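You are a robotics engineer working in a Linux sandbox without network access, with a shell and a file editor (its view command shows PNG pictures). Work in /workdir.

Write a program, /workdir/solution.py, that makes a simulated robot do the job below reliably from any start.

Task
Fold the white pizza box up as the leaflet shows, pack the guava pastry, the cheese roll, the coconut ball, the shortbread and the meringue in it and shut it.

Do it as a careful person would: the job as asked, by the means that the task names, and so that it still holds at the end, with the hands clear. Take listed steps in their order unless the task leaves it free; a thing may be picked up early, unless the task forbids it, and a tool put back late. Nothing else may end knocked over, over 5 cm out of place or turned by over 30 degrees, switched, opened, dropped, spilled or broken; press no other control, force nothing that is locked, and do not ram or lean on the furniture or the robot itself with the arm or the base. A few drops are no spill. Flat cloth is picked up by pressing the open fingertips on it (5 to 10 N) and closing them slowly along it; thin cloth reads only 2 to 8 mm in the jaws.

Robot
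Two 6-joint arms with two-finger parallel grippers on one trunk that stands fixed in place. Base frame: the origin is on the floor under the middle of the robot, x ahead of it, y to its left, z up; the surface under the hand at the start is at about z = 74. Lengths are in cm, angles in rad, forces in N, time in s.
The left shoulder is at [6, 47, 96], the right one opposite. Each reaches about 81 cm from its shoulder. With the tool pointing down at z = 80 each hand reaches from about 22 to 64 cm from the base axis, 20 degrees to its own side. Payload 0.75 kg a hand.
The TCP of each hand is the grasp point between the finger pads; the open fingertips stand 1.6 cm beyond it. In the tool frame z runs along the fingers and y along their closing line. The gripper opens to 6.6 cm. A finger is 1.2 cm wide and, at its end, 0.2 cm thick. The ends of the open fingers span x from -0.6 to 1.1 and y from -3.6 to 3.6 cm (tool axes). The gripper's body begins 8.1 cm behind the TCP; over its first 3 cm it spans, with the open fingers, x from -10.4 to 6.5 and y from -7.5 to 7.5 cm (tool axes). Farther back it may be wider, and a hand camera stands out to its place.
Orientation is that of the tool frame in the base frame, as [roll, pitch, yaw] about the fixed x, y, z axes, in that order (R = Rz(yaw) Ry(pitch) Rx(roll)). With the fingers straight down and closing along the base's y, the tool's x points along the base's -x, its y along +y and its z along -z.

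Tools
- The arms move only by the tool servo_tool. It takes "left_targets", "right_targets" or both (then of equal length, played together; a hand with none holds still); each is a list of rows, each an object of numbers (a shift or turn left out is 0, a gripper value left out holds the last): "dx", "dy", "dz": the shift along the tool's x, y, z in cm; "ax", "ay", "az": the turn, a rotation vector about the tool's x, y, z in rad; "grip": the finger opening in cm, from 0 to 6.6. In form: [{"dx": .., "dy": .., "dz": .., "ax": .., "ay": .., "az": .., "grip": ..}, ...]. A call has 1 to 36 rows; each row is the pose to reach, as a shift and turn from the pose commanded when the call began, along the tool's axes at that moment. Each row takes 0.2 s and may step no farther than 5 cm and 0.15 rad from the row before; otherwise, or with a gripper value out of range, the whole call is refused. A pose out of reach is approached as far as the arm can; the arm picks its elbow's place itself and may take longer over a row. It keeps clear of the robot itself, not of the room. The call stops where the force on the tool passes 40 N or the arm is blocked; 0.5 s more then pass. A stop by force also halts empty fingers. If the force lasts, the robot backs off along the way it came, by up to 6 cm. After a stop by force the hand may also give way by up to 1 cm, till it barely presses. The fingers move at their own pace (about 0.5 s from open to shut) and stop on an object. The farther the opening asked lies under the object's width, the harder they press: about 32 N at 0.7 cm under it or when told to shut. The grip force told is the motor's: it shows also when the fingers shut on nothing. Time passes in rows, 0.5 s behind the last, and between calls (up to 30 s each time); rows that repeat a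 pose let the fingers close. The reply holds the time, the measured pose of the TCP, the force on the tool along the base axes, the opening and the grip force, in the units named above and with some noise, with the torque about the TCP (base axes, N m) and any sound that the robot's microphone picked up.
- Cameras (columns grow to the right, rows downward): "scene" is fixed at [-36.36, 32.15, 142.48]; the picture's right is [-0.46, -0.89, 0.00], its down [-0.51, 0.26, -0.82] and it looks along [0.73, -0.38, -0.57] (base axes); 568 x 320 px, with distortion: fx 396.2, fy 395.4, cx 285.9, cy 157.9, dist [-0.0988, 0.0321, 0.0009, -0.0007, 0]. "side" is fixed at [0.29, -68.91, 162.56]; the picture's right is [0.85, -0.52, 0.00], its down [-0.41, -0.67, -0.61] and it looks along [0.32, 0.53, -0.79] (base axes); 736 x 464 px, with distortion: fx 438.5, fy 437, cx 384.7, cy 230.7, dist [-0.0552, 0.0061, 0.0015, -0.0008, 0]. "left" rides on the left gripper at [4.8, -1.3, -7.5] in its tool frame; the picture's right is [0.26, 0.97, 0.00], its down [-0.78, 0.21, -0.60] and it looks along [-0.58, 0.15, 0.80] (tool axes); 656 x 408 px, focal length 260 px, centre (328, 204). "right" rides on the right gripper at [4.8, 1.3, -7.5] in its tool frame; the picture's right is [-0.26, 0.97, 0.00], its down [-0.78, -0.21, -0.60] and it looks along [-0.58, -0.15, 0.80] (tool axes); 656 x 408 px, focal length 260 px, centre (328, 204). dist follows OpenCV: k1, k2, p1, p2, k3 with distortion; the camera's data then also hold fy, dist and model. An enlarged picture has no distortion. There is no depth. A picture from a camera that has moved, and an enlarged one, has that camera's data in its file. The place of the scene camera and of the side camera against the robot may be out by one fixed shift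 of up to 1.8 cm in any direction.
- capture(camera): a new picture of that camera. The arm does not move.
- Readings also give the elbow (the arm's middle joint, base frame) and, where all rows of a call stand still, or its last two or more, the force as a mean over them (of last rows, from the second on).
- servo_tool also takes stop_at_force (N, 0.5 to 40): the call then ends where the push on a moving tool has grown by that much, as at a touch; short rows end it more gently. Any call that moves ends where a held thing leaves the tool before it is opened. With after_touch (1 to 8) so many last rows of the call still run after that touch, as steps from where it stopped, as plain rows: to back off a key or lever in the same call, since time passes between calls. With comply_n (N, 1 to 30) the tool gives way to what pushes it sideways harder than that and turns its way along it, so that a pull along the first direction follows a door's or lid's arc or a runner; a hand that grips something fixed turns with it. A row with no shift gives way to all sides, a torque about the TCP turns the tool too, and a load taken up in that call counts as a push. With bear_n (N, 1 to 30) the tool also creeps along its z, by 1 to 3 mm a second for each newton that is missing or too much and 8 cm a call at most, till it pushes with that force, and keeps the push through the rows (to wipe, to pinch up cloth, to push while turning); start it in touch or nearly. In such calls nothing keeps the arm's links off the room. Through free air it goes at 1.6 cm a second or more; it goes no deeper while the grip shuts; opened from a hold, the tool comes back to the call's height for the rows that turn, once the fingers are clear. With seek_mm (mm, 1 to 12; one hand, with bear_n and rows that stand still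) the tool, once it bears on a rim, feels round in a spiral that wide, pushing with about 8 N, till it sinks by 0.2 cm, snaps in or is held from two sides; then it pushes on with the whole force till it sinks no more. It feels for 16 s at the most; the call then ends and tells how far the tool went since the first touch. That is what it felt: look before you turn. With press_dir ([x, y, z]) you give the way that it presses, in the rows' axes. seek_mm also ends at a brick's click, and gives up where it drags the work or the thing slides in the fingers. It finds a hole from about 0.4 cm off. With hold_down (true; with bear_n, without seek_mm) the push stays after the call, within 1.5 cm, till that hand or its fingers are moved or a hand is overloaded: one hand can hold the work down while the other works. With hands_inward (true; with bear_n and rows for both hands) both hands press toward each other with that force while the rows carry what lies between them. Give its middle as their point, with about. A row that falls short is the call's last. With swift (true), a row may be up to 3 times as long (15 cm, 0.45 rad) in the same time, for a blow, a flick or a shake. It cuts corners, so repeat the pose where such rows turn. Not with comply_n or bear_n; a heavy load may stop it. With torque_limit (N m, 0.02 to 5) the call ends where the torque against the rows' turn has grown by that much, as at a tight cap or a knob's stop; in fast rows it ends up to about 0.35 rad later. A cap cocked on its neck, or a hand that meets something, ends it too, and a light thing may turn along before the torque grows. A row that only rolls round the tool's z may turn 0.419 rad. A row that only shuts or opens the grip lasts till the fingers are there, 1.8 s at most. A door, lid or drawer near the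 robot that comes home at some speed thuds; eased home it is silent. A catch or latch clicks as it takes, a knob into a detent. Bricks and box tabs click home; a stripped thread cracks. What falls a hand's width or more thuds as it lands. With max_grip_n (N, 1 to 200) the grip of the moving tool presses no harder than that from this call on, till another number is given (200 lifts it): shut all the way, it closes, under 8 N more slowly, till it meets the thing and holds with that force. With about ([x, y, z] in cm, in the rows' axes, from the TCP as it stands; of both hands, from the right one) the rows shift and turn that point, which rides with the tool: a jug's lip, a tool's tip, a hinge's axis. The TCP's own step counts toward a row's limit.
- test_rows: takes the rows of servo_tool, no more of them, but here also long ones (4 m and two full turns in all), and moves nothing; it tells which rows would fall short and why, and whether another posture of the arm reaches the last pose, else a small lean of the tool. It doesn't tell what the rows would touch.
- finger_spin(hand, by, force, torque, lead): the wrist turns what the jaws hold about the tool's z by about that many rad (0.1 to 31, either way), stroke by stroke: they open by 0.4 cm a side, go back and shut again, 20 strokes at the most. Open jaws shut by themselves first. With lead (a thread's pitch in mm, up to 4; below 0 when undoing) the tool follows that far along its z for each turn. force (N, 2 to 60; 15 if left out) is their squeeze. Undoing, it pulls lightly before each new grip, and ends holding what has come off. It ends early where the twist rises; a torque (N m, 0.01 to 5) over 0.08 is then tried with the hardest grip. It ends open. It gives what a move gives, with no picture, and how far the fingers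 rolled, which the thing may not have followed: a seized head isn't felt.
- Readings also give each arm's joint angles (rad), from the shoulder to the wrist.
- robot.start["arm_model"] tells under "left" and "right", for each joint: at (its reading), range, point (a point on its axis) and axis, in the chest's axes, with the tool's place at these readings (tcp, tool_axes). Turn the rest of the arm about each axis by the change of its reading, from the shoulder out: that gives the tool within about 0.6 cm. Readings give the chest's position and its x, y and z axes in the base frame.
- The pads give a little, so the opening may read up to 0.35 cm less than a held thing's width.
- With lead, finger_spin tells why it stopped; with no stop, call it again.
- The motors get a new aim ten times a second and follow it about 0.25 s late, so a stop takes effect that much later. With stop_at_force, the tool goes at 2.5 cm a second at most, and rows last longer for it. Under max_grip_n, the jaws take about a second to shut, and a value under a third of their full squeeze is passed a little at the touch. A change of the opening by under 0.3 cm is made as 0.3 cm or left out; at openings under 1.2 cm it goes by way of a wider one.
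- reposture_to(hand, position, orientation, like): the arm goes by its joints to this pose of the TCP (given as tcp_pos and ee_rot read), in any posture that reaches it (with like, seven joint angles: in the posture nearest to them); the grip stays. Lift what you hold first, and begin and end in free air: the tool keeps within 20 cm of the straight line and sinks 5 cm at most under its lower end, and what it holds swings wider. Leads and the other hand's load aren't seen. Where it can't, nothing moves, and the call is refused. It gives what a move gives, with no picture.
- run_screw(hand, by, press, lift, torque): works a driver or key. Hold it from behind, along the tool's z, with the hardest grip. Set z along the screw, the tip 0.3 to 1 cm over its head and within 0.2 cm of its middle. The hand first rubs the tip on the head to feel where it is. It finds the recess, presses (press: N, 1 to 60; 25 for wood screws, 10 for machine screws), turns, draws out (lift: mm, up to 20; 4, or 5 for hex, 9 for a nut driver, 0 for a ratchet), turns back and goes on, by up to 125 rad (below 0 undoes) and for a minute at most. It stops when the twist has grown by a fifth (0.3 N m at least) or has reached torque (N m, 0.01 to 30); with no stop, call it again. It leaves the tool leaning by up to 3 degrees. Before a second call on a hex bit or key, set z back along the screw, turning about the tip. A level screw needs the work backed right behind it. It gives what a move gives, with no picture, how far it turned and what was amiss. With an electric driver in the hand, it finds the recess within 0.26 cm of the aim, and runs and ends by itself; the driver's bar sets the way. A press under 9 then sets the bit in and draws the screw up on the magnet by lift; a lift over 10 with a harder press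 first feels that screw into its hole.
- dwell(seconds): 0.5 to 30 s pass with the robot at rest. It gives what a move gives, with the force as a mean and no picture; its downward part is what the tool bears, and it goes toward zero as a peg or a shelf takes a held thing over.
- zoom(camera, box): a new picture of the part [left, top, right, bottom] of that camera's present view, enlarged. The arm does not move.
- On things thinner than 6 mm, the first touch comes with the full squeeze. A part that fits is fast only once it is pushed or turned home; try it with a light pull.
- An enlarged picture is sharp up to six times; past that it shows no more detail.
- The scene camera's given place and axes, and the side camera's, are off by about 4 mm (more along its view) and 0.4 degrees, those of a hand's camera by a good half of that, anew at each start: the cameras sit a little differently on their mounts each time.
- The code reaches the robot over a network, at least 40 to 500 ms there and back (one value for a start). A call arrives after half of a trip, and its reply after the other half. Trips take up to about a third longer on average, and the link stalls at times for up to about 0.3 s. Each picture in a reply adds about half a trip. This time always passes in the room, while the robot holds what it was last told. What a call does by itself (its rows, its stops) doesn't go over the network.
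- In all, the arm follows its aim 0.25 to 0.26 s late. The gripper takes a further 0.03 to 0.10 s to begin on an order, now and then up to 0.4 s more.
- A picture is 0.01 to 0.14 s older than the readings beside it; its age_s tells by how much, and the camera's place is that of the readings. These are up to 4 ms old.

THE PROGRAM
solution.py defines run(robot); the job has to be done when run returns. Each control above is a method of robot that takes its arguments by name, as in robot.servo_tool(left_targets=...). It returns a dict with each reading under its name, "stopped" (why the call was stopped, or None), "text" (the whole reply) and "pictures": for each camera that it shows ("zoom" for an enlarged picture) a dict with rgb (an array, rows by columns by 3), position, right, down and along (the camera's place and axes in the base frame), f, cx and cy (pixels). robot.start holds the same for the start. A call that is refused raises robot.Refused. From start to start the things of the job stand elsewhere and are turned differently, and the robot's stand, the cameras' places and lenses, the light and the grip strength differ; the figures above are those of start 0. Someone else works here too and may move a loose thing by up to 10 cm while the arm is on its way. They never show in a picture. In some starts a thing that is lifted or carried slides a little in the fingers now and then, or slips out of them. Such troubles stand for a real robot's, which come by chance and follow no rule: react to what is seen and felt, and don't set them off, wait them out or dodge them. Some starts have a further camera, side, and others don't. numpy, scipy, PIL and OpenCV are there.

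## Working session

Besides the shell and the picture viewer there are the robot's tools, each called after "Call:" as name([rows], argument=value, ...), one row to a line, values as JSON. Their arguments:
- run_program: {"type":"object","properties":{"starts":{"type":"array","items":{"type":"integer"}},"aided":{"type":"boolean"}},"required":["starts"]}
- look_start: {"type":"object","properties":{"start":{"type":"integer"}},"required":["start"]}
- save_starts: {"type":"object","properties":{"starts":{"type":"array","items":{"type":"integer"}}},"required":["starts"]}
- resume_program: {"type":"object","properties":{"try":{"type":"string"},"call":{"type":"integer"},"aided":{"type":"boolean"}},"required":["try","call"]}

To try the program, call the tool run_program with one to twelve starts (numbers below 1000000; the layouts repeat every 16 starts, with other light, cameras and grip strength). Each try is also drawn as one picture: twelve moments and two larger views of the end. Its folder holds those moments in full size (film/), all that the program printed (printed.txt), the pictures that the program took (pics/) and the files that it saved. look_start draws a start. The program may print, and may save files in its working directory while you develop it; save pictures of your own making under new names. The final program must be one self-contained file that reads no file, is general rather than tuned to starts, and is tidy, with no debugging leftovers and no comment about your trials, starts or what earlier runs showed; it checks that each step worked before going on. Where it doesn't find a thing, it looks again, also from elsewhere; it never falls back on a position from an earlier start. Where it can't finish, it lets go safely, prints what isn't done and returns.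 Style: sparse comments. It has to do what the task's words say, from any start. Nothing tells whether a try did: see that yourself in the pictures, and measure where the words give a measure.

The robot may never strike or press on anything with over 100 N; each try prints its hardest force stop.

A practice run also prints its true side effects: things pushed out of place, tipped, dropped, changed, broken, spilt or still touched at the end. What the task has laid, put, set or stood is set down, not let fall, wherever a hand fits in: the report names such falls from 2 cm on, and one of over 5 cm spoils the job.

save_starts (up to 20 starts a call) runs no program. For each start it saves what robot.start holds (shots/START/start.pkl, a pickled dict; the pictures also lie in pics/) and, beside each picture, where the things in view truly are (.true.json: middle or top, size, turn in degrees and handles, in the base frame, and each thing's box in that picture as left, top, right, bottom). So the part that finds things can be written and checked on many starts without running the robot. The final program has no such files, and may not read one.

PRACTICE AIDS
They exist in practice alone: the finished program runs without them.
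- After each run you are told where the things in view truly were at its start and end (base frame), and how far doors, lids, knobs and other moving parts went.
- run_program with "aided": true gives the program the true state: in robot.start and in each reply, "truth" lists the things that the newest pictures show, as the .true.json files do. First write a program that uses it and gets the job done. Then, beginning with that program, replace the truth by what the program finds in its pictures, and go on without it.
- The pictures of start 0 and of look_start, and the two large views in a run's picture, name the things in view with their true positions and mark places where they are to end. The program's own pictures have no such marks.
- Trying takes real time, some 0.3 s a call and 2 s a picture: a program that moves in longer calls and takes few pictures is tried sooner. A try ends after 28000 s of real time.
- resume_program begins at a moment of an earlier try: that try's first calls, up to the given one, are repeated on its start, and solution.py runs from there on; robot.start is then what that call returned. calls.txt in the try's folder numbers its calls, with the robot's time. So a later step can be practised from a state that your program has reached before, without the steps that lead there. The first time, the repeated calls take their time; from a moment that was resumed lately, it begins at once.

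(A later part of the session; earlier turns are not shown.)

```bash
cd /workdir; ls -la dev; wc -l dev/*.py; cat solution.py
```

```text
total 5920
drwxr-xr-x 3 agent agent    4096 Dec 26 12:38 .
drwxr-xr-x 9 agent agent    4096 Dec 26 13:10 ..
drwxr-xr-x 2 agent agent    4096 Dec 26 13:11 __pycache__
-rw-r--r-- 1 agent agent    1005 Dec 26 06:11 an1.py
-rw-r--r-- 1 agent agent    2112 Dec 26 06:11 an2.py
-rw-r--r-- 1 agent agent     987 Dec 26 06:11 an3.py
-rw-r--r-- 1 agent agent     555 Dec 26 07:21 an4.py
-rw-r--r-- 1 agent agent    5152 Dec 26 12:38 arm.py
-rw-r--r-- 1 agent agent    1466 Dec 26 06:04 base0.py
-rw-r--r-- 1 agent agent    7859 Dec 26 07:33 dbg.py
-rw-r--r-- 1 agent agent    2600 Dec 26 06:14 fingerfit.py
-rw-r--r-- 1 agent agent    2048 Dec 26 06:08 fit0.py
-rw-r--r-- 1 agent agent   12370 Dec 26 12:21 fold.py
-rw-r--r-- 1 agent agent   14500 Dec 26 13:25 hands.py
-rw-r--r-- 1 agent agent     116 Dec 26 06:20 last.sh
-rw-r--r-- 1 agent agent    1457 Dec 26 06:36 lay.py
-rw-r--r-- 1 agent agent    8119 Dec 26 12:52 lid.py
-rw-r--r-- 1 agent agent    8027 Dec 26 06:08 model.py
-rw-r--r-- 1 agent agent 5864528 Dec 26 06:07 mosaic.npy
-rw-r--r-- 1 agent agent   14273 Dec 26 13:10 pack.py
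-rw-r--r-- 1 agent agent    4305 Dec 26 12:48 pastry.py
-rw-r--r-- 1 agent agent   14839 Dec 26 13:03 rig.py
-rw-r--r-- 1 agent agent    5546 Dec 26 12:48 roll.py
-rw-r--r-- 1 agent agent    2488 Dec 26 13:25 scene.py
-rw-r--r-- 1 agent agent    1025 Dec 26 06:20 sheet.py
-rw-r--r-- 1 agent agent   12881 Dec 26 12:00 sim.py
-rw-r--r-- 1 agent agent    2130 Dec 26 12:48 tracing.py
-rw-r--r-- 1 agent agent    1480 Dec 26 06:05 util.py
    20 dev/an1.py
    38 dev/an2.py
    19 dev/an3.py
     9 dev/an4.py
   125 dev/arm.py
    29 dev/base0.py
   112 dev/dbg.py
    42 dev/fingerfit.py
    37 dev/fit0.py
   224 dev/fold.py
   300 dev/hands.py
    20 dev/lay.py
   151 dev/lid.py
   192 dev/model.py
   279 dev/pack.py
    69 dev/pastry.py
   308 dev/rig.py
   102 dev/roll.py
    49 dev/scene.py
    16 dev/sheet.py
   143 dev/sim.py
    26 dev/tracing.py
    29 dev/util.py
  2339 total
import sys; sys.path[:0]=['/workdir/dev','/workdir/exp']
from tracing import *
from pack import *
def run(robot):
    g=restore(robot,'047_start3','375',traced(Packer))
    def go():
        g.load=None; g.last={}; g.x[27]+=1.2; g.store(g.x,g.P); g.loose={}; g.packed={}; g.vacated=[]
        g.see_lid([{'back': a, 'lid': 4, 'flap': 80} for a in (25, 12, 38, 0)])
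        g.pack()
        g.note('packed')
        g.use('right'); g.see_lid([{'back':g.folds['back']}])
        g.shut_lid()
        g.park('left'); g.park('right')
    guard(go)
```

```bash
cd /workdir/dev; cat model.py arm.py scene.py
```

```text
import numpy as np
import cv2
from scipy.spatial.transform import Rotation as Rot

THICK = 0.28
UP = np.array([0.0, 0.0, 1.0])


def rv(v):
    return Rot.from_rotvec(v).as_matrix()


def rvec(R):
    return Rot.from_matrix(R).as_rotvec()


def frame(R=np.eye(3), p=(0, 0, 0)):
    T = np.eye(4)
    T[:3, :3], T[:3, 3] = R, p
    return T


def apply(T, P):
    return np.asarray(P, float) @ T[:3, :3].T + T[:3, 3]


def turn_about(point, vec):
    R = rv(vec)
    return frame(R, np.asarray(point, float) - R @ np.asarray(point, float))


def both(half):
    return half + [(-x, y) for x, y in half[::-1]]


def make_panels():
    """name: (parent, point on the crease, way the panel lies from it, flat outline)"""
    p = {
        'base': (None, (0, 0), (0, 1), both([(11.15, -9.65), (11.15, 9.65)])),
        'front': ('base', (0, 9.65), (0, 1), both([(11.25, 9.65), (11.25, 14.45)])),
        'top': ('front', (0, 14.45), (0, 1), both([(10.87, 14.45), (10.85, 15.14)])),
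        'inner': ('top', (0, 15.14), (0, 1), both([(10.85, 15.14), (10.55, 19.72)])),
        'back': ('base', (0, -9.65), (0, -1), both([(11.15, -14.45), (11.15, -9.65)])),
        'lid': ('back', (0, -14.45), (0, -1), both([(10.7, -32.78), (10.7, -14.45)])),
        'flap': ('lid', (0, -32.78), (0, -1), both([(9.03, -36.9), (10.22, -32.78)])),
    }
    wing = [(10.7, -32.22), (14.7, -30.7), (14.7, -19.55), (13.95, -18.0), (13.1, -16.75),
            (12.25, -15.85), (11.45, -15.3), (10.7, -15.12)]
    front_ear = [(11.45, 9.32), (15.73, 9.32), (15.73, 13.27), (14.7, 15.3), (11.45, 15.3)]
    back_ear = [(11.45, -14.95), (14.75, -14.95), (15.73, -12.95), (15.73, -9.32), (11.45, -9.32)]
    side = [(11.15, -9.38), (15.95, -9.38), (15.95, 9.38), (11.15, 9.38)]
    for s, n in ((1, '+'), (-1, '-')):
        def put(poly):
            return [(s * x, y) for x, y in poly[::s]]
        p['side' + n] = ('base', (s * 11.15, 0), (s, 0), put(side))
        p['fear' + n] = ('side' + n, (s * 13.6, 9.32), (0, 1), put(front_ear))
        p['bear' + n] = ('side' + n, (s * 13.6, -9.32), (0, -1), put(back_ear))
        p['wing' + n] = ('lid', (s * 10.65, -23.6), (s, 0), put(wing))
    return p


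PANELS = make_panels()
SLOTS = [[(s * x, y) for x, y in [(4.34, 8.75), (4.34, 9.2), (7.96, 9.2), (7.96, 8.75)][::s]]
         for s in (1, -1)]


def panel_frames(folds):
    """Where each panel's flat coordinates lie in the box frame, for folds in degrees."""
    F = {'base': frame(p=(0, 0, THICK / 2))}
    for name, (parent, point, way, _) in PANELS.items():
        if parent:
            axis = np.array([way[1], -way[0], 0.0]) * np.radians(folds.get(name, 0.0))
            F[name] = F[parent] @ turn_about((*point, 0), axis)
    return F


def make_prisms():
    out = {}
    for name, (_, _, _, poly) in PANELS.items():
        a = np.array(poly)
        d = np.roll(a, -1, 0) - a
        n = np.c_[d[:, 1], -d[:, 0], 0 * d[:, 0]] / np.linalg.norm(d, axis=1)[:, None]
        out[name] = (np.vstack([UP, -UP, n]), np.r_[THICK / 2, THICK / 2, (n[:, :2] * a).sum(1)])
    return out


PRISMS = make_prisms()


def cast(F, eye, rays):
    """Depth, panel number and face normal where each ray meets the box."""
    depth = np.full(len(rays), np.inf)
    which = np.full(len(rays), -1)
    face = np.zeros(len(rays), int)
    normal = np.zeros((len(rays), 3))
    for k, (name, (n, d)) in enumerate(PRISMS.items()):
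        n = n @ F[name][:3, :3].T
        gap = d + n @ (F[name][:3, 3] - eye)
        rate = rays @ n.T
        t = gap / np.where(abs(rate) < 1e-9, 1e-9, rate)
        entry = np.where(rate < 0, t, -np.inf)
        near, far = entry.max(1), np.where(rate >= 0, t, np.inf).min(1)
        hit = (near < far) & (near > 0) & (near < depth)
        depth[hit], which[hit], face[hit] = near[hit], k, entry.argmax(1)[hit]
        normal[hit] = n[face[hit]]
    return depth, which, face, normal


def make_samples(step=0.45):
    names, pts, outs, slot = [], [], [], []
    polys = [(n, v[3], False) for n, v in PANELS.items()] + [('base', s, True) for s in SLOTS]
    for name, poly, is_slot in polys:
        a = np.array(poly)
        for p, q in zip(a, np.roll(a, -1, 0)):
            length = np.linalg.norm(q - p)
            n = max(1, int(length / step))
            for u in (np.arange(n) + 0.5) / n:
                names.append(name)
                pts.append([*(p + u * (q - p)), 0])
                outs.append([(q - p)[1] / length, -(q - p)[0] / length, 0])
                slot.append(is_slot)
    index = np.array([list(PANELS).index(n) for n in names])
    return index, np.array(pts), np.array(outs), np.array(slot)


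S_PANEL, S_POINT, S_OUT, S_SLOT = make_samples()


class View:
    """A picture with its camera; pose is the camera's frame (right, down, along)."""

    def __init__(self, pic):
        self.rgb = np.asarray(pic['rgb'])
        self.h, self.w = self.rgb.shape[:2]
        self.K = np.array([[pic['f'], 0, pic['cx'] - 0.5],
                           [0, pic.get('fy', pic['f']), pic['cy'] - 0.5], [0, 0, 1.0]])
        self.dist = np.array(pic['dist'] if pic.get('dist') is not None else np.zeros(5), float)
        axes = np.c_[pic['right'], pic['down'], pic['along']]
        self.pose = frame(Rot.from_matrix(axes).as_matrix(), pic['position'])

    def project(self, pose, P):
        Q = (np.asarray(P, float) - pose[:3, 3]) @ pose[:3, :3]
        z = np.maximum(Q[..., 2], 1e-3)
        x, y = Q[..., 0] / z, Q[..., 1] / z
        k1, k2, p1, p2, k3 = self.dist
        r = np.minimum(x * x + y * y, 2.0)
        g = 1 + r * (k1 + r * (k2 + r * k3))
        x, y = x * g + 2 * p1 * x * y + p2 * (r + 2 * x * x), y * g + p1 * (r + 2 * y * y) + 2 * p2 * x * y
        return np.stack([self.K[0, 2] + self.K[0, 0] * x, self.K[1, 2] + self.K[1, 1] * y], -1)

    def rays(self, pose, uv):
        xy = cv2.undistortPoints(np.asarray(uv, float).reshape(-1, 1, 2), self.K, self.dist)[:, 0]
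        d = np.c_[xy, np.ones(len(xy))] @ pose[:3, :3].T
        return d / np.linalg.norm(d, axis=1)[:, None]

    def inside(self, uv, margin=2):
        return ((uv[..., 0] >= margin) & (uv[..., 0] < self.w - 1 - margin)
                & (uv[..., 1] >= margin) & (uv[..., 1] < self.h - 1 - margin))


def place_samples(F, index, local):
    M = np.array([F[n] for n in PANELS])[index]
    return np.einsum('nij,nj->ni', M[:, :3, :3], local) + M[:, :3, 3]


def visible_edges(view, pose, folds):
    """Edge points of the faces that the camera sees: panel, flat place, pixel, normal, kind."""
    F = panel_frames(folds)
    eye = pose[:3, 3]
    facing = np.array([np.sign((eye - F[n][:3, 3]) @ F[n][:3, 2]) for n in PANELS])
    local = S_POINT + np.outer(facing[S_PANEL], UP) * THICK / 2
    P = place_samples(F, S_PANEL, local)
    uv = view.project(pose, P)
    along = view.project(pose, place_samples(F, S_PANEL, local + 0.05 * np.cross(UP, S_OUT))) - uv
    out = view.project(pose, place_samples(F, S_PANEL, local + 0.05 * S_OUT)) - uv
    n = np.c_[along[:, 1], -along[:, 0]] / (np.linalg.norm(along, axis=1)[:, None] + 1e-9)
    n *= np.sign((n * out).sum(1))[:, None]
    keep = np.flatnonzero(view.inside(uv) & ((P - eye) @ pose[:3, 2] > 2))
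    if not len(keep):
        return S_PANEL[keep], local[keep], uv[keep], n[keep], keep
    _, which, face, normal = cast(F, eye, view.rays(pose, uv[keep] - 1.2 * n[keep]))
    d1, _, face1, normal1 = cast(F, eye, view.rays(pose, uv[keep] + 1.2 * n[keep]))
    d2, _, _, _ = cast(F, eye, view.rays(pose, uv[keep] + (2 + view.K[0, 0] * THICK / np.linalg.norm(P[keep] - eye, axis=1))[:, None] * n[keep]))
    own = (which == S_PANEL[keep]) & (face < 2)
    behind = d1 - np.linalg.norm(P[keep] - eye, axis=1)
    free = np.isinf(d1) | ((face1 >= 2) & np.isinf(d2)) | S_SLOT[keep]
    step = (behind > 1.0) | (face1 >= 2)
    bend = (normal * normal1).sum(1) < 0.8
    kind = np.where(free, 0, np.where(step, 1, np.where(bend, 2, -1)))
    ok = own & (kind >= 0)
    keep = keep[ok]
    return S_PANEL[keep], local[keep], uv[keep], n[keep], kind[ok]
from model import *

TABLE = 74.0
TIP = np.array([0.3, 0.0, 1.6])
DOWN = np.diag([-1.0, 1.0, -1.0])
JOINTS = [0, 1, 3, 4, 5, 6]
STIFFNESS = 100 * np.array([74.0, 230, 222, 47, 170, 10])
MOUNT = {'left': frame(rv([-0.543, -0.418, 1.264]), [4.76, -1.258, -7.504]),
         'right': frame(rv([-0.448, -0.582, 1.760]), [4.775, 1.262, -7.464])}


def inv(T):
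    return frame(T[:3, :3].T, -T[:3, :3].T @ T[:3, 3])


def gap(A, B):
    """Shift and turn that take pose A to pose B, in the outer frame's axes."""
    return np.r_[B[:3, 3] - A[:3, 3], rvec(B[:3, :3] @ A[:3, :3].T)]


def nudge(T, d):
    return frame(rv(d[3:]) @ T[:3, :3], T[:3, 3] + d[:3])


class Arm:
    """Kinematics of one arm. Poses are those of the point between the fingertips."""

    def __init__(self, side, start):
        m = start['arm_model'][side]
        chest = frame(np.array(start['chest axes']).T, start['chest position'])
        self.side = side
        self.at = np.array(m['at'])[JOINTS]
        self.range = np.array(m['range'])[JOINTS]
        self.point = apply(chest, np.array(m['point'])[JOINTS])
        self.axis = np.array(m['axis'])[JOINTS] @ chest[:3, :3].T
        self.axis /= np.linalg.norm(self.axis, axis=1)[:, None]
        self.cross = [np.cross(np.eye(3), a) for a in self.axis]
        self.home = chest @ frame(Rot.from_matrix(np.array(m['tool_axes']).T).as_matrix(), m['tcp'])
        self.cal = np.zeros(15)
        self.band = np.radians([0.2, 0.55, 0.5, 0.25, 0.2, 0.35])
        self.bias = np.zeros(6)
        self.doubt = np.tile(np.diag(np.radians([0.4, 0.15]) ** 2), (6, 1, 1))
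        self.read(start)
        self.settle()
        self.grip = self.opening

    def settle(self):
        """Take the reading as the command, as the robot does after a stop."""
        self.aim, self.sent = self.q.copy(), self.chain(self.q)[0]
        self.way, self.push, self.led = np.zeros(6), np.zeros(6), np.zeros(6)
        self.doubt[:, 0, 0] += np.radians(0.4) ** 2

    def lead(self, q, push):
        """How far the joints' commands must lie ahead for a force and torque at the tips."""
        if not push.any():
            return np.zeros(6)
        T, J, _ = self.chain(q)
        return J.T @ np.r_[push[:3], push[3:] + np.cross(T[:3, :3] @ TIP, push[:3])] / STIFFNESS

    def chain(self, q):
        R, p = np.eye(3), np.zeros(3)
        axes, points = np.zeros((6, 3)), np.zeros((6, 3))
        for i, a in enumerate(q - self.at):
            axes[i], points[i] = R @ self.axis[i], R @ self.point[i] + p
            K = self.cross[i]
            R = R @ (np.eye(3) + np.sin(a) * K + (1 - np.cos(a)) * K @ K)
            p = points[i] - R @ self.point[i]
        T = frame(R, p) @ self.home
        return T, np.vstack([np.cross(axes, T[:3, 3] - points).T, axes.T]), points

    def invert(self, T, q, steps=12):
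        for _ in range(steps):
            now, J, _ = self.chain(q)
            e = gap(now, T) * [1, 1, 1, 20, 20, 20]
            if e @ e < 1e-5:
                break
            J = J * np.array([1, 1, 1, 20, 20, 20])[:, None]
            step = np.linalg.solve(J.T @ J + 0.05 * np.eye(6), J.T @ e)
            q = q + step / max(1.0, abs(step).max() / 0.4)
        return q, np.linalg.norm(e)

    def read(self, reply):
        s = self.side
        T = frame(Rot.from_euler('xyz', reply[s + '_ee_rot']).as_matrix(), reply[s + '_tcp_pos'])
        joints = np.array(reply[s + '_joint angles'])[JOINTS]
        self.q = (joints + self.invert(T, joints)[0]) / 2
        self.opening = reply[s + '_opening']
        self.force = np.array(reply[s + '_wrist_force'])

    def tool(self, q, cal=None):
        cal = self.cal if cal is None else cal
        return frame(p=cal[12:]) @ self.chain(q + cal[:6])[0]

    def camera(self, cal=None):
        cal = self.cal if cal is None else cal
        return self.tool(self.q, cal) @ nudge(MOUNT[self.side], np.r_[cal[6:9], cal[9:12]])

    def pose(self, q=None):
        return self.tool(self.q if q is None else q) @ frame(p=TIP)

    def solve(self, T, q, steps=12):
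        q, miss = self.invert(frame(p=-self.cal[12:]) @ T @ frame(p=-TIP), q + self.cal[:6], steps)
        return q - self.cal[:6], miss

    def allows(self, q):
        return bool((q > self.range[:, 0] + 0.04).all() and (q < self.range[:, 1] - 0.04).all() and q[2] > 0.36 and q[4] > 0.17)

    def slack(self, T):
        """About how far the wrist would lie within the arm's length."""
        return 61.5 - np.linalg.norm(T[:3, 3] - 21.6 * T[:3, 2] - self.point[1])

    def spans(self, T):
        return self.slack(T) > 0

    def posture(self, T):
        """Joint angles for a pose with the elbow up and the wrist not flipped, or None."""
        if not self.spans(T):
            return None
        wrist = T[:3, 3] - 21.6 * T[:3, 2] - self.point[1]
        swing = np.arctan2(wrist[1], wrist[0]) * np.sign(self.axis[0][2])
        q = np.array([swing, 0.3, 1.3, 0.0, 1.5, 0.0])
        q[5] = rvec(self.pose(q)[:3, :3].T @ T[:3, :3])[2]
        q, miss = self.solve(T, q, 40)
        q[5] = (q[5] + np.pi) % (2 * np.pi) - np.pi
        return q if miss < 0.1 and self.allows(q) else None
from rig import *

CELL = 0.5
GRID = np.stack(np.meshgrid(np.arange(5, 90, CELL), np.arange(-100, 60, CELL), indexing='ij'), -1)


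def balanced(view):
    """The picture scaled so that the white card reads 1 in each colour."""
    rgb = cv2.GaussianBlur(view.rgb.astype(np.float32), (0, 0), 1.0)
    low = rgb.min(2)
    bright = (low > np.percentile(low, 90)) & (low < 250)
    return rgb / np.maximum(np.median(rgb[bright], 0) if bright.sum() > 500 else np.full(3, 255.0), 60)


def surfaces(view):
    """Masks of white card and of the bare teal table."""
    r, g, b = np.moveaxis(balanced(view), 2, 0)
    low, high = np.minimum(np.minimum(r, g), b), np.maximum(np.maximum(r, g), b)
    return (low > 0.55) & (low > 0.82 * high), (g > 0.17) & (r < 0.89 * g) & (b < 1.16 * g) & (b > 0.75 * g)


def on_table(view, pose, masks, z=TABLE):
    """Picture masks laid out on the table's grid."""
    P = np.dstack([GRID, np.full(GRID.shape[:2], z)])
    uv = view.project(pose, P)
    seen = view.inside(uv) & ((P - pose[:3, 3]) @ pose[:3, 2] > 3)
    return [seen & (sample(m.astype(np.float32), uv) > 0.5) for m in masks]


def locate(rig, camera, view, turns):
    """Best place and turn for the box's outline in one picture, and how well it matches."""
    pose, box = rig.box() @ rig.eye(camera, view, rig.x), rig.box()
    white, _ = surfaces(view)
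    free = ~rig.hidden(camera, view).astype(bool)
    white, free = on_table(view, pose, [white & free, free])
    vote = np.pad(np.where(white, 1.0, -1.0) * free, 100).astype(np.float32)
    F, eye, best = panel_frames(rig.folds), pose[:3, 3], (-np.inf,)
    for turn in turns:
        shape = np.zeros((201, 201), np.uint8)
        for name, (_, _, _, poly) in PANELS.items():
            P = apply(box @ frame(rv(UP * turn)) @ F[name], np.c_[poly, np.zeros(len(poly))])
            P = eye + (P - eye) * ((eye[2] - TABLE) / np.maximum(eye[2] - P[:, 2:], 3))
            cv2.fillPoly(shape, [np.round((P - box[:3, 3])[:, 1::-1] / CELL + 100).astype(np.int32)], 1)
        outer, inner = (cv2.morphologyEx(shape, op, np.ones((7, 7), np.uint8)) for op in (cv2.MORPH_DILATE, cv2.MORPH_ERODE))
        weight = (0.3 * shape + 2.0 * shape - inner - outer).astype(np.float32)
        score = cv2.matchTemplate(vote, weight, cv2.TM_CCORR) * (GRID[..., 0] < 60)
        i = np.unravel_index(score.argmax(), score.shape)
        best = max(best, (score[i] * CELL ** 2, *GRID[i], rig.x[BOX][2] + turn))
    return np.array(best[1:]), best[0]
```

```bash
cd /workdir/dev; cat rig.py
```

```text
from arm import *
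import time

FOLDS = [n for n in PANELS if n != 'base']
CAL = {'right': slice(0, 15), 'left': slice(15, 30)}
CAM = {'scene': slice(30, 36), 'side': slice(36, 42)}
BOX, FOLD = slice(42, 45), slice(45, 45 + len(FOLDS))


def sample(img, uv):
    uv = uv.astype(np.float32)
    return cv2.remap(img, uv[..., 0], uv[..., 1], cv2.INTER_LINEAR, borderMode=cv2.BORDER_REPLICATE)


def finger_edges(opening):
    rows = []
    a, b = np.array([0.8, opening / 2 + 0.015, 1.6]), np.array([-0.21, opening / 2 + 0.015, 1.6])
    for s in (1, -1):
        for p, d, u in ((a, b - a, np.linspace(0.25, 0.75, 6)),
                        (b, [-1.747, 0.471, -5], np.linspace(0.08, 0.85, 14)),
                        (a + [0, 0.15, 0], [0.989, 2.234, -5], np.linspace(0.08, 0.6, 12))):
            rows.append(np.c_[p + np.outer(u, d), np.tile(d, (len(u), 1))] * [1, s, 1, 1, s, 1])
    return np.vstack(rows)


def finger_mask(view, mount, opening, loaded=False):
    mask = np.zeros((view.h, view.w), np.uint8)
    if loaded:
        uv = view.project(mount, [(x, y * opening / 2, z) for x in (-3, 3.6) for y in (-1, 1) for z in (-0.8, 2)])
        cv2.fillConvexPoly(mask, cv2.convexHull(uv.astype(np.int32)), 1)
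    for s in (1, -1):
        pts = [(x, s * (opening / 2 + y), z) for z, xs, ys in
               ((1.6, (-0.21, 0.8), (0, 0.2)), (-3.0, (-1.85, 1.75), (0.4, 2.3)),
                (-5.0, (-2.7, 2.5), (0.6, 3.1)), (-7.5, (-2.7, 2.0), (0.6, 3.1)))
               for x in xs for y in ys]
        uv = np.clip(view.project(mount, pts), -3000, 3000)
        cv2.fillConvexPoly(mask, cv2.convexHull(uv.astype(np.int32)), 1)
    return cv2.dilate(mask, np.ones((7, 7), np.uint8))


class Edges:
    """Edge strengths of a picture along given normals."""

    def __init__(self, view, mask=None):
        rgb = cv2.GaussianBlur(view.rgb.astype(np.float32), (0, 0), 0.7)
        white = rgb.min(2)
        top = np.percentile(white, 98)
        self.view = view
        self.white = (white / top).astype(np.float32)
        self.hidden = (np.zeros_like(white) if mask is None else mask).astype(np.float32)
        dark = (rgb.max(2) < 0.3 * top).astype(np.uint8)
        dark = cv2.morphologyEx(dark, cv2.MORPH_OPEN, np.ones((7, 7), np.uint8))
        self.hidden = np.maximum(self.hidden, cv2.dilate(dark, np.ones((3, 3), np.uint8)))

    def profile(self, uv, n, kind, reach):
        s = np.arange(-reach - 2, reach + 2.01, 0.5)
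        pts = uv[:, None] + s[None, :, None] * n[:, None]
        w = sample(self.white, pts)
        inner, outer = w[:, 2:-6], w[:, 6:-2]
        g = (inner - outer) / np.maximum(np.maximum(inner, outer), 0.4)
        g = np.where(kind[:, None] == 0, g, abs(g) * 2)
        seen = (sample(self.hidden, pts[:, 4:-4]) < 0.1) & self.view.inside(pts[:, 4:-4])
        return s[4:-4], np.where(seen & (w[:, :-8] > 0.3), np.minimum(g, 0.35) + 0.05 * g, 0), seen

    def match(self, uv, n, kind, reach):
        s, g, seen = self.profile(uv, n, kind, reach)
        k = np.clip((g * np.exp(-0.5 * (s / reach) ** 2)).argmax(1), 1, len(s) - 2)
        r = np.arange(len(k))
        wide = sample(self.white, uv[:, None] + (s[k][:, None] + np.arange(-2.5, 2.6, 0.5))[..., None] * n[:, None])
        slope = wide[:, :-1] - wide[:, 1:]
        slope = np.maximum(slope * np.sign(slope[:, 3:7].sum(1))[:, None], 0) ** 2 + 1e-9
        off = s[k] + slope @ np.arange(-2.25, 2.3, 0.5) / slope.sum(1)
        return off, g[r, k] > 0.08, seen[:, len(s) // 2]


class Rig:
    def __init__(self, robot):
        self.robot = robot
        self.arms = {s: Arm(s, robot.start) for s in CAL}
        self.x = np.zeros(FOLD.stop)
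        arm = [0.02, 0.01, 0.01, 0.06, 0.06, 0.06] + [0.2] * 3 + [0.004] * 3
        self.P = np.diag(np.square(arm + [0.01, 0.01, 0.3] + arm + [1.0, 1.0, 0.3]
                                   + ([1.5] * 3 + [0.008] * 3) * 2 + [1.5, 1.5, 0.05] + [0.1] * len(FOLDS)))
        self.reply = robot.start
        self.load = None

    def box(self, x=None):
        bx, by, turn = (self.x if x is None else x)[BOX]
        return frame(rv([0, 0, turn]), [bx, by, TABLE])

    @property
    def folds(self):
        return dict(zip(FOLDS, self.x[FOLD]))

    def expect(self, name, angle, spread):
        i = FOLD.start + FOLDS.index(name)
        self.x[i] = angle
        self.P[i, :] = self.P[:, i] = 0
        self.P[i, i] = spread ** 2

    def loosen(self, shift, turn):
        self.P[BOX, BOX] += np.diag([shift, shift, turn]) ** 2

    def store(self, x, P):
        self.x, self.P = x, (P + P.T) / 2
        for s, arm in self.arms.items():
            arm.cal = x[CAL[s]]

    def eye(self, camera, view, x):
        if camera in CAL:
            return inv(self.box(x)) @ self.arms[camera].camera(x[CAL[camera]])
        return inv(self.box(x)) @ nudge(view.pose, x[CAM[camera]])

    def picture(self, camera):
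        return View(self.robot.capture(camera=camera)['pictures'][camera])

    def hidden(self, camera, view):
        if camera not in CAL:
            return np.zeros((view.h, view.w), np.uint8)
        arm = self.arms[camera]
        return finger_mask(view, nudge(MOUNT[camera], arm.cal[6:12]), arm.opening, self.load == camera)

    def fit_mount(self, side, view):
        arm, part = self.arms[side], slice(CAL[side].start + 6, CAL[side].start + 12)
        E = finger_edges(arm.opening)
        value = cv2.GaussianBlur(view.rgb.astype(np.float32).max(2), (0, 0), 0.6)
        d, prior = self.x[part].copy(), np.linalg.inv(self.P[part, part])
        for reach in (16, 8, 4, 3):
            def pixels(d, pts=E[:, :3]):
                return view.project(nudge(MOUNT[side], d), pts)
            uv = pixels(d)
            t = pixels(d, E[:, :3] + 0.01 * E[:, 3:]) - uv
            n = np.c_[t[:, 1], -t[:, 0]] / np.linalg.norm(t, axis=1)[:, None]
            core = np.repeat(pixels(d, [[0, s * (arm.opening / 2 + 0.5), -1] for s in (1, -1)]), len(E) // 2, 0)
            n *= np.sign(((uv - core) * n).sum(1))[:, None]
            s = np.arange(-reach - 1, reach + 1.01, 0.25)
            p = sample(value, uv[:, None] + s[None, :, None] * n[:, None])
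            g = np.where(p[:, :-8] < 110, p[:, 8:] - p[:, :-8], 0)
            ok = (g.max(1) > 30) & view.inside(uv)
            target = uv + s[4:-4][g.argmax(1)][:, None] * n
            for _ in range(3):
                e = ((pixels(d) - target) * n).sum(1)
                J = np.stack([((pixels(d + h) - pixels(d)) * n).sum(1) / 1e-4 for h in 1e-4 * np.eye(6)], 1)
                scale = max(0.6, reach / 5)
                w = ok / (scale ** 2 + e ** 2) * 0.3
                H = J.T @ (J * w[:, None]) + prior
                d = d - np.linalg.solve(H, J.T @ (w * e) + prior @ (d - self.x[part]))
        if (ok & (abs(e) < 1)).sum() < 30:
            return False
        self.x[part] = d
        self.P[part, part] = np.linalg.inv(H) + np.diag([0.03] * 3 + [0.0] * 3) ** 2
        self.store(self.x, self.P)
        return True

    def fit(self, camera, view, guess, reaches):
        """Fit the box to one picture; gives the new state, its covariance and the match."""
        edges = Edges(view, self.hidden(camera, view))
        pose0, folds0 = self.eye(camera, view, self.x), guess[FOLD]
        m = 6 + len(FOLDS)
        G = np.zeros((m, len(self.x)))
        G[6:, FOLD] = np.eye(len(FOLDS))
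        for i in np.r_[CAL.get(camera) or CAM[camera], BOX]:
            x = self.x.copy()
            x[i] += 1e-5
            G[:6, i] = gap(pose0, self.eye(camera, view, x)) / 1e-5
        S = G @ self.P @ G.T + np.diag([0.04] * 3 + [0.0015] * 3 + [0.3] * len(FOLDS)) ** 2
        prior = np.linalg.inv(S)
        y = np.r_[gap(pose0, self.eye(camera, view, guess)), 0 * folds0]
        free = list(range(6)) + [i for i in range(6, m) if S[i, i] > 0.5]

        def unpack(y):
            return nudge(pose0, y[:6]), dict(zip(FOLDS, folds0 + y[6:]))

        for reach in reaches:
            index, local, uv, n, kind = visible_edges(view, *unpack(y))
            if len(index) < 10:
                return None
            off, found, seen = edges.match(uv, n, kind, reach)
            target = uv + off[:, None] * n

            def misfit(y):
                pose, folds = unpack(y)
                return ((view.project(pose, place_samples(panel_frames(folds), index, local)) - target) * n).sum(1)

            e = misfit(y)
            J = np.zeros((len(e), m))
            for i in free:
                J[:, i] = (misfit(y + 1e-4 * np.eye(m)[i]) - e) / 1e-4
            scale, step = max(0.7, reach / 4), np.zeros(m)
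            for _ in range(5):
                w = found * np.where(kind == 0, 0.3, 0.15) / (1 + ((e + J @ step) / scale) ** 2) ** 2 / scale ** 2
                H = J.T @ (J * w[:, None]) + prior
                step = -np.linalg.solve(H, J.T @ (w * e) + prior @ y)
            y, e = y + step, e + J @ step
        gain = self.P @ G.T @ prior
        good = found & (abs(e) < 1.5)
        outline = seen & (kind == 0)
        missed, there = (np.bincount(index[k], minlength=len(PANELS)) for k in (outline & ~good, outline))
        return dict(missing=[list(PANELS)[i] for i in np.argsort(-missed) if i and missed[i] > max(5, 0.45 * there[i])],
                    x=np.r_[self.x[:FOLD.start], folds0] + gain @ y, P=self.P - gain @ (S - np.linalg.inv(H)) @ gain.T,
                    score=good.sum() - 1.5 * (seen & ~good).sum() - y @ prior @ y / 2,
                    count=int(good.sum()), share=(good & outline).sum() / max(1, outline.sum()),
                    surprise=float(y @ prior @ y), pose=unpack(y)[0], folds=unpack(y)[1])

    def plan(self, arm, path, speed=2.5, spin=0.11):
        """Rows of joint angles, opening and push through (pose, opening[, push]) points."""
        rows, q, last, grip, push = [], arm.aim, arm.pose(arm.aim), arm.grip, arm.push
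        for T, opening, *more in path:
            d = gap(last, T)
            load = more[0] if more else np.zeros(6)
            opening = grip if opening is None else opening
            n = max(1, int(np.ceil(max(np.linalg.norm(d[:3]) / speed, np.linalg.norm(d[3:]) / spin,
                                       np.linalg.norm((load - push)[:3]) / 7) - 0.01)))
            u0 = 0.0
            for end in np.arange(1, n + 1) / n:
                while u0 < end:
                    u = end
                    ahead, miss = arm.solve(nudge(last, d * u), q)
                    parts = np.ceil(abs(ahead - q).max() / (1.6 * spin))
                    if parts > 1:
                        u = u0 + (end - u0) / parts
                        ahead, miss = arm.solve(nudge(last, d * u), q)
                    if miss > 0.1 or not arm.allows(ahead) or len(rows) > 400:
                        raise OutOfReach(f'{arm.side} hand: {T[:3, 3].round(1)}')
                    q, u0 = ahead, u
                    rows.append((q, grip + (opening - grip) * u, push + (load - push) * u))
            last, grip, push = T, opening, load
        return rows

    def send(self, plans, **options):
        """Play joint rows, leading each joint by its friction band and by the push wanted."""
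        total = max(len(p) for p in plans.values())
        for first in range(0, total, 34):
            targets, last = {}, {}
            for side, rows in plans.items():
                arm, out, before = self.arms[side], [], np.eye(4)
                for k in range(first, min(first + 34, total)):
                    q, grip, push = rows[min(k, len(rows) - 1)]
                    lead = arm.lead(q, push)
                    arm.way = np.clip(arm.way + (q + lead - arm.aim - arm.led) / np.radians(0.15), -1, 1)
                    T = arm.chain(q + lead + arm.bias + arm.band * arm.way)[0]
                    arm.aim, arm.grip, arm.push, arm.led = q, grip, push, lead
                    d = gap(np.eye(4), inv(arm.sent) @ T)
                    step = gap(before, frame(rv(d[3:]), d[:3]))
                    step /= max(1.0, np.linalg.norm(step[:3]) / 4.9, np.linalg.norm(step[3:]) / 0.147)
                    before = nudge(before, step)
                    d, T = gap(np.eye(4), before), arm.sent @ before
                    out.append(dict(zip(('dx', 'dy', 'dz', 'ax', 'ay', 'az', 'grip'),
                                        map(float, [*d, np.clip(grip, 0, 6.6)]))))
                targets[side + '_targets'], last[side] = out + out[-1:], T
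            self.reply = self.robot.servo_tool(**targets, **options)
            for side, arm in self.arms.items():
                arm.read(self.reply)
                arm.sent = last.get(side, arm.sent)
            if self.reply['stopped'] or 'out of reach' in self.reply['text']:
                for side in plans:
                    self.arms[side].settle()
                return False
        return True

    def move(self, side, path, speed=2.5, spin=0.11, **options):
        return self.send({side: self.plan(self.arms[side], path, speed, spin)}, **options)

    def route(self, side, poses, opening=None, straight=True):
        """Straight lines or the joints' own arcs through free air, the wrist turning within its range."""
        arm = self.arms[side]
        path, q = [], arm.aim
        for T in poses:
            goal = arm.posture(T)
            if goal is None:
                raise OutOfReach(f'{side} hand: {T[:3, 3].round(1)}')
            p0 = arm.pose(q)[:3, 3]
            n = int(abs(goal - q)[3:].max() / 0.5 if straight else abs(goal - q).max() / 0.1) + 1
            for u in np.arange(1, n + 1) / n:
                P = arm.pose(q + u * (goal - q))
                path.append((frame(P[:3, :3], p0 + u * (T[:3, 3] - p0)) if straight else P, opening))
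            q = goal
        return path

    def travel(self, side, poses, opening=None, speed=3.8):
        arm = self.arms[side]
        try:
            rows = self.plan(arm, self.route(side, poses, opening), speed, 0.125)
        except OutOfReach:
            rows = self.plan(arm, self.route(side, poses, opening, False), speed, 0.125)
        ok = self.send({side: rows})
        if ok:
            self.learn(side)
        return ok

    def learn(self, side):
        """In free air, what is left between aim and reading is the servo's own error."""
        arm = self.arms[side]
        for j in range(6):
            h = np.array([1.0, arm.way[j]])
            P = arm.doubt[j] + np.diag(np.radians([0.08, 0.02]) ** 2)
            gain = P @ h / (h @ P @ h + np.radians(0.12) ** 2)
            arm.bias[j], arm.band[j] = [arm.bias[j], arm.band[j]] + gain * (arm.aim[j] - arm.q[j])
            arm.doubt[j] = P - np.outer(gain, h @ P)
        arm.band = np.clip(arm.band, 0.001, 0.02)

    def error(self, side):
        arm = self.arms[side]
        return gap(arm.pose(arm.aim), arm.pose())


class OutOfReach(Exception):
    pass
```

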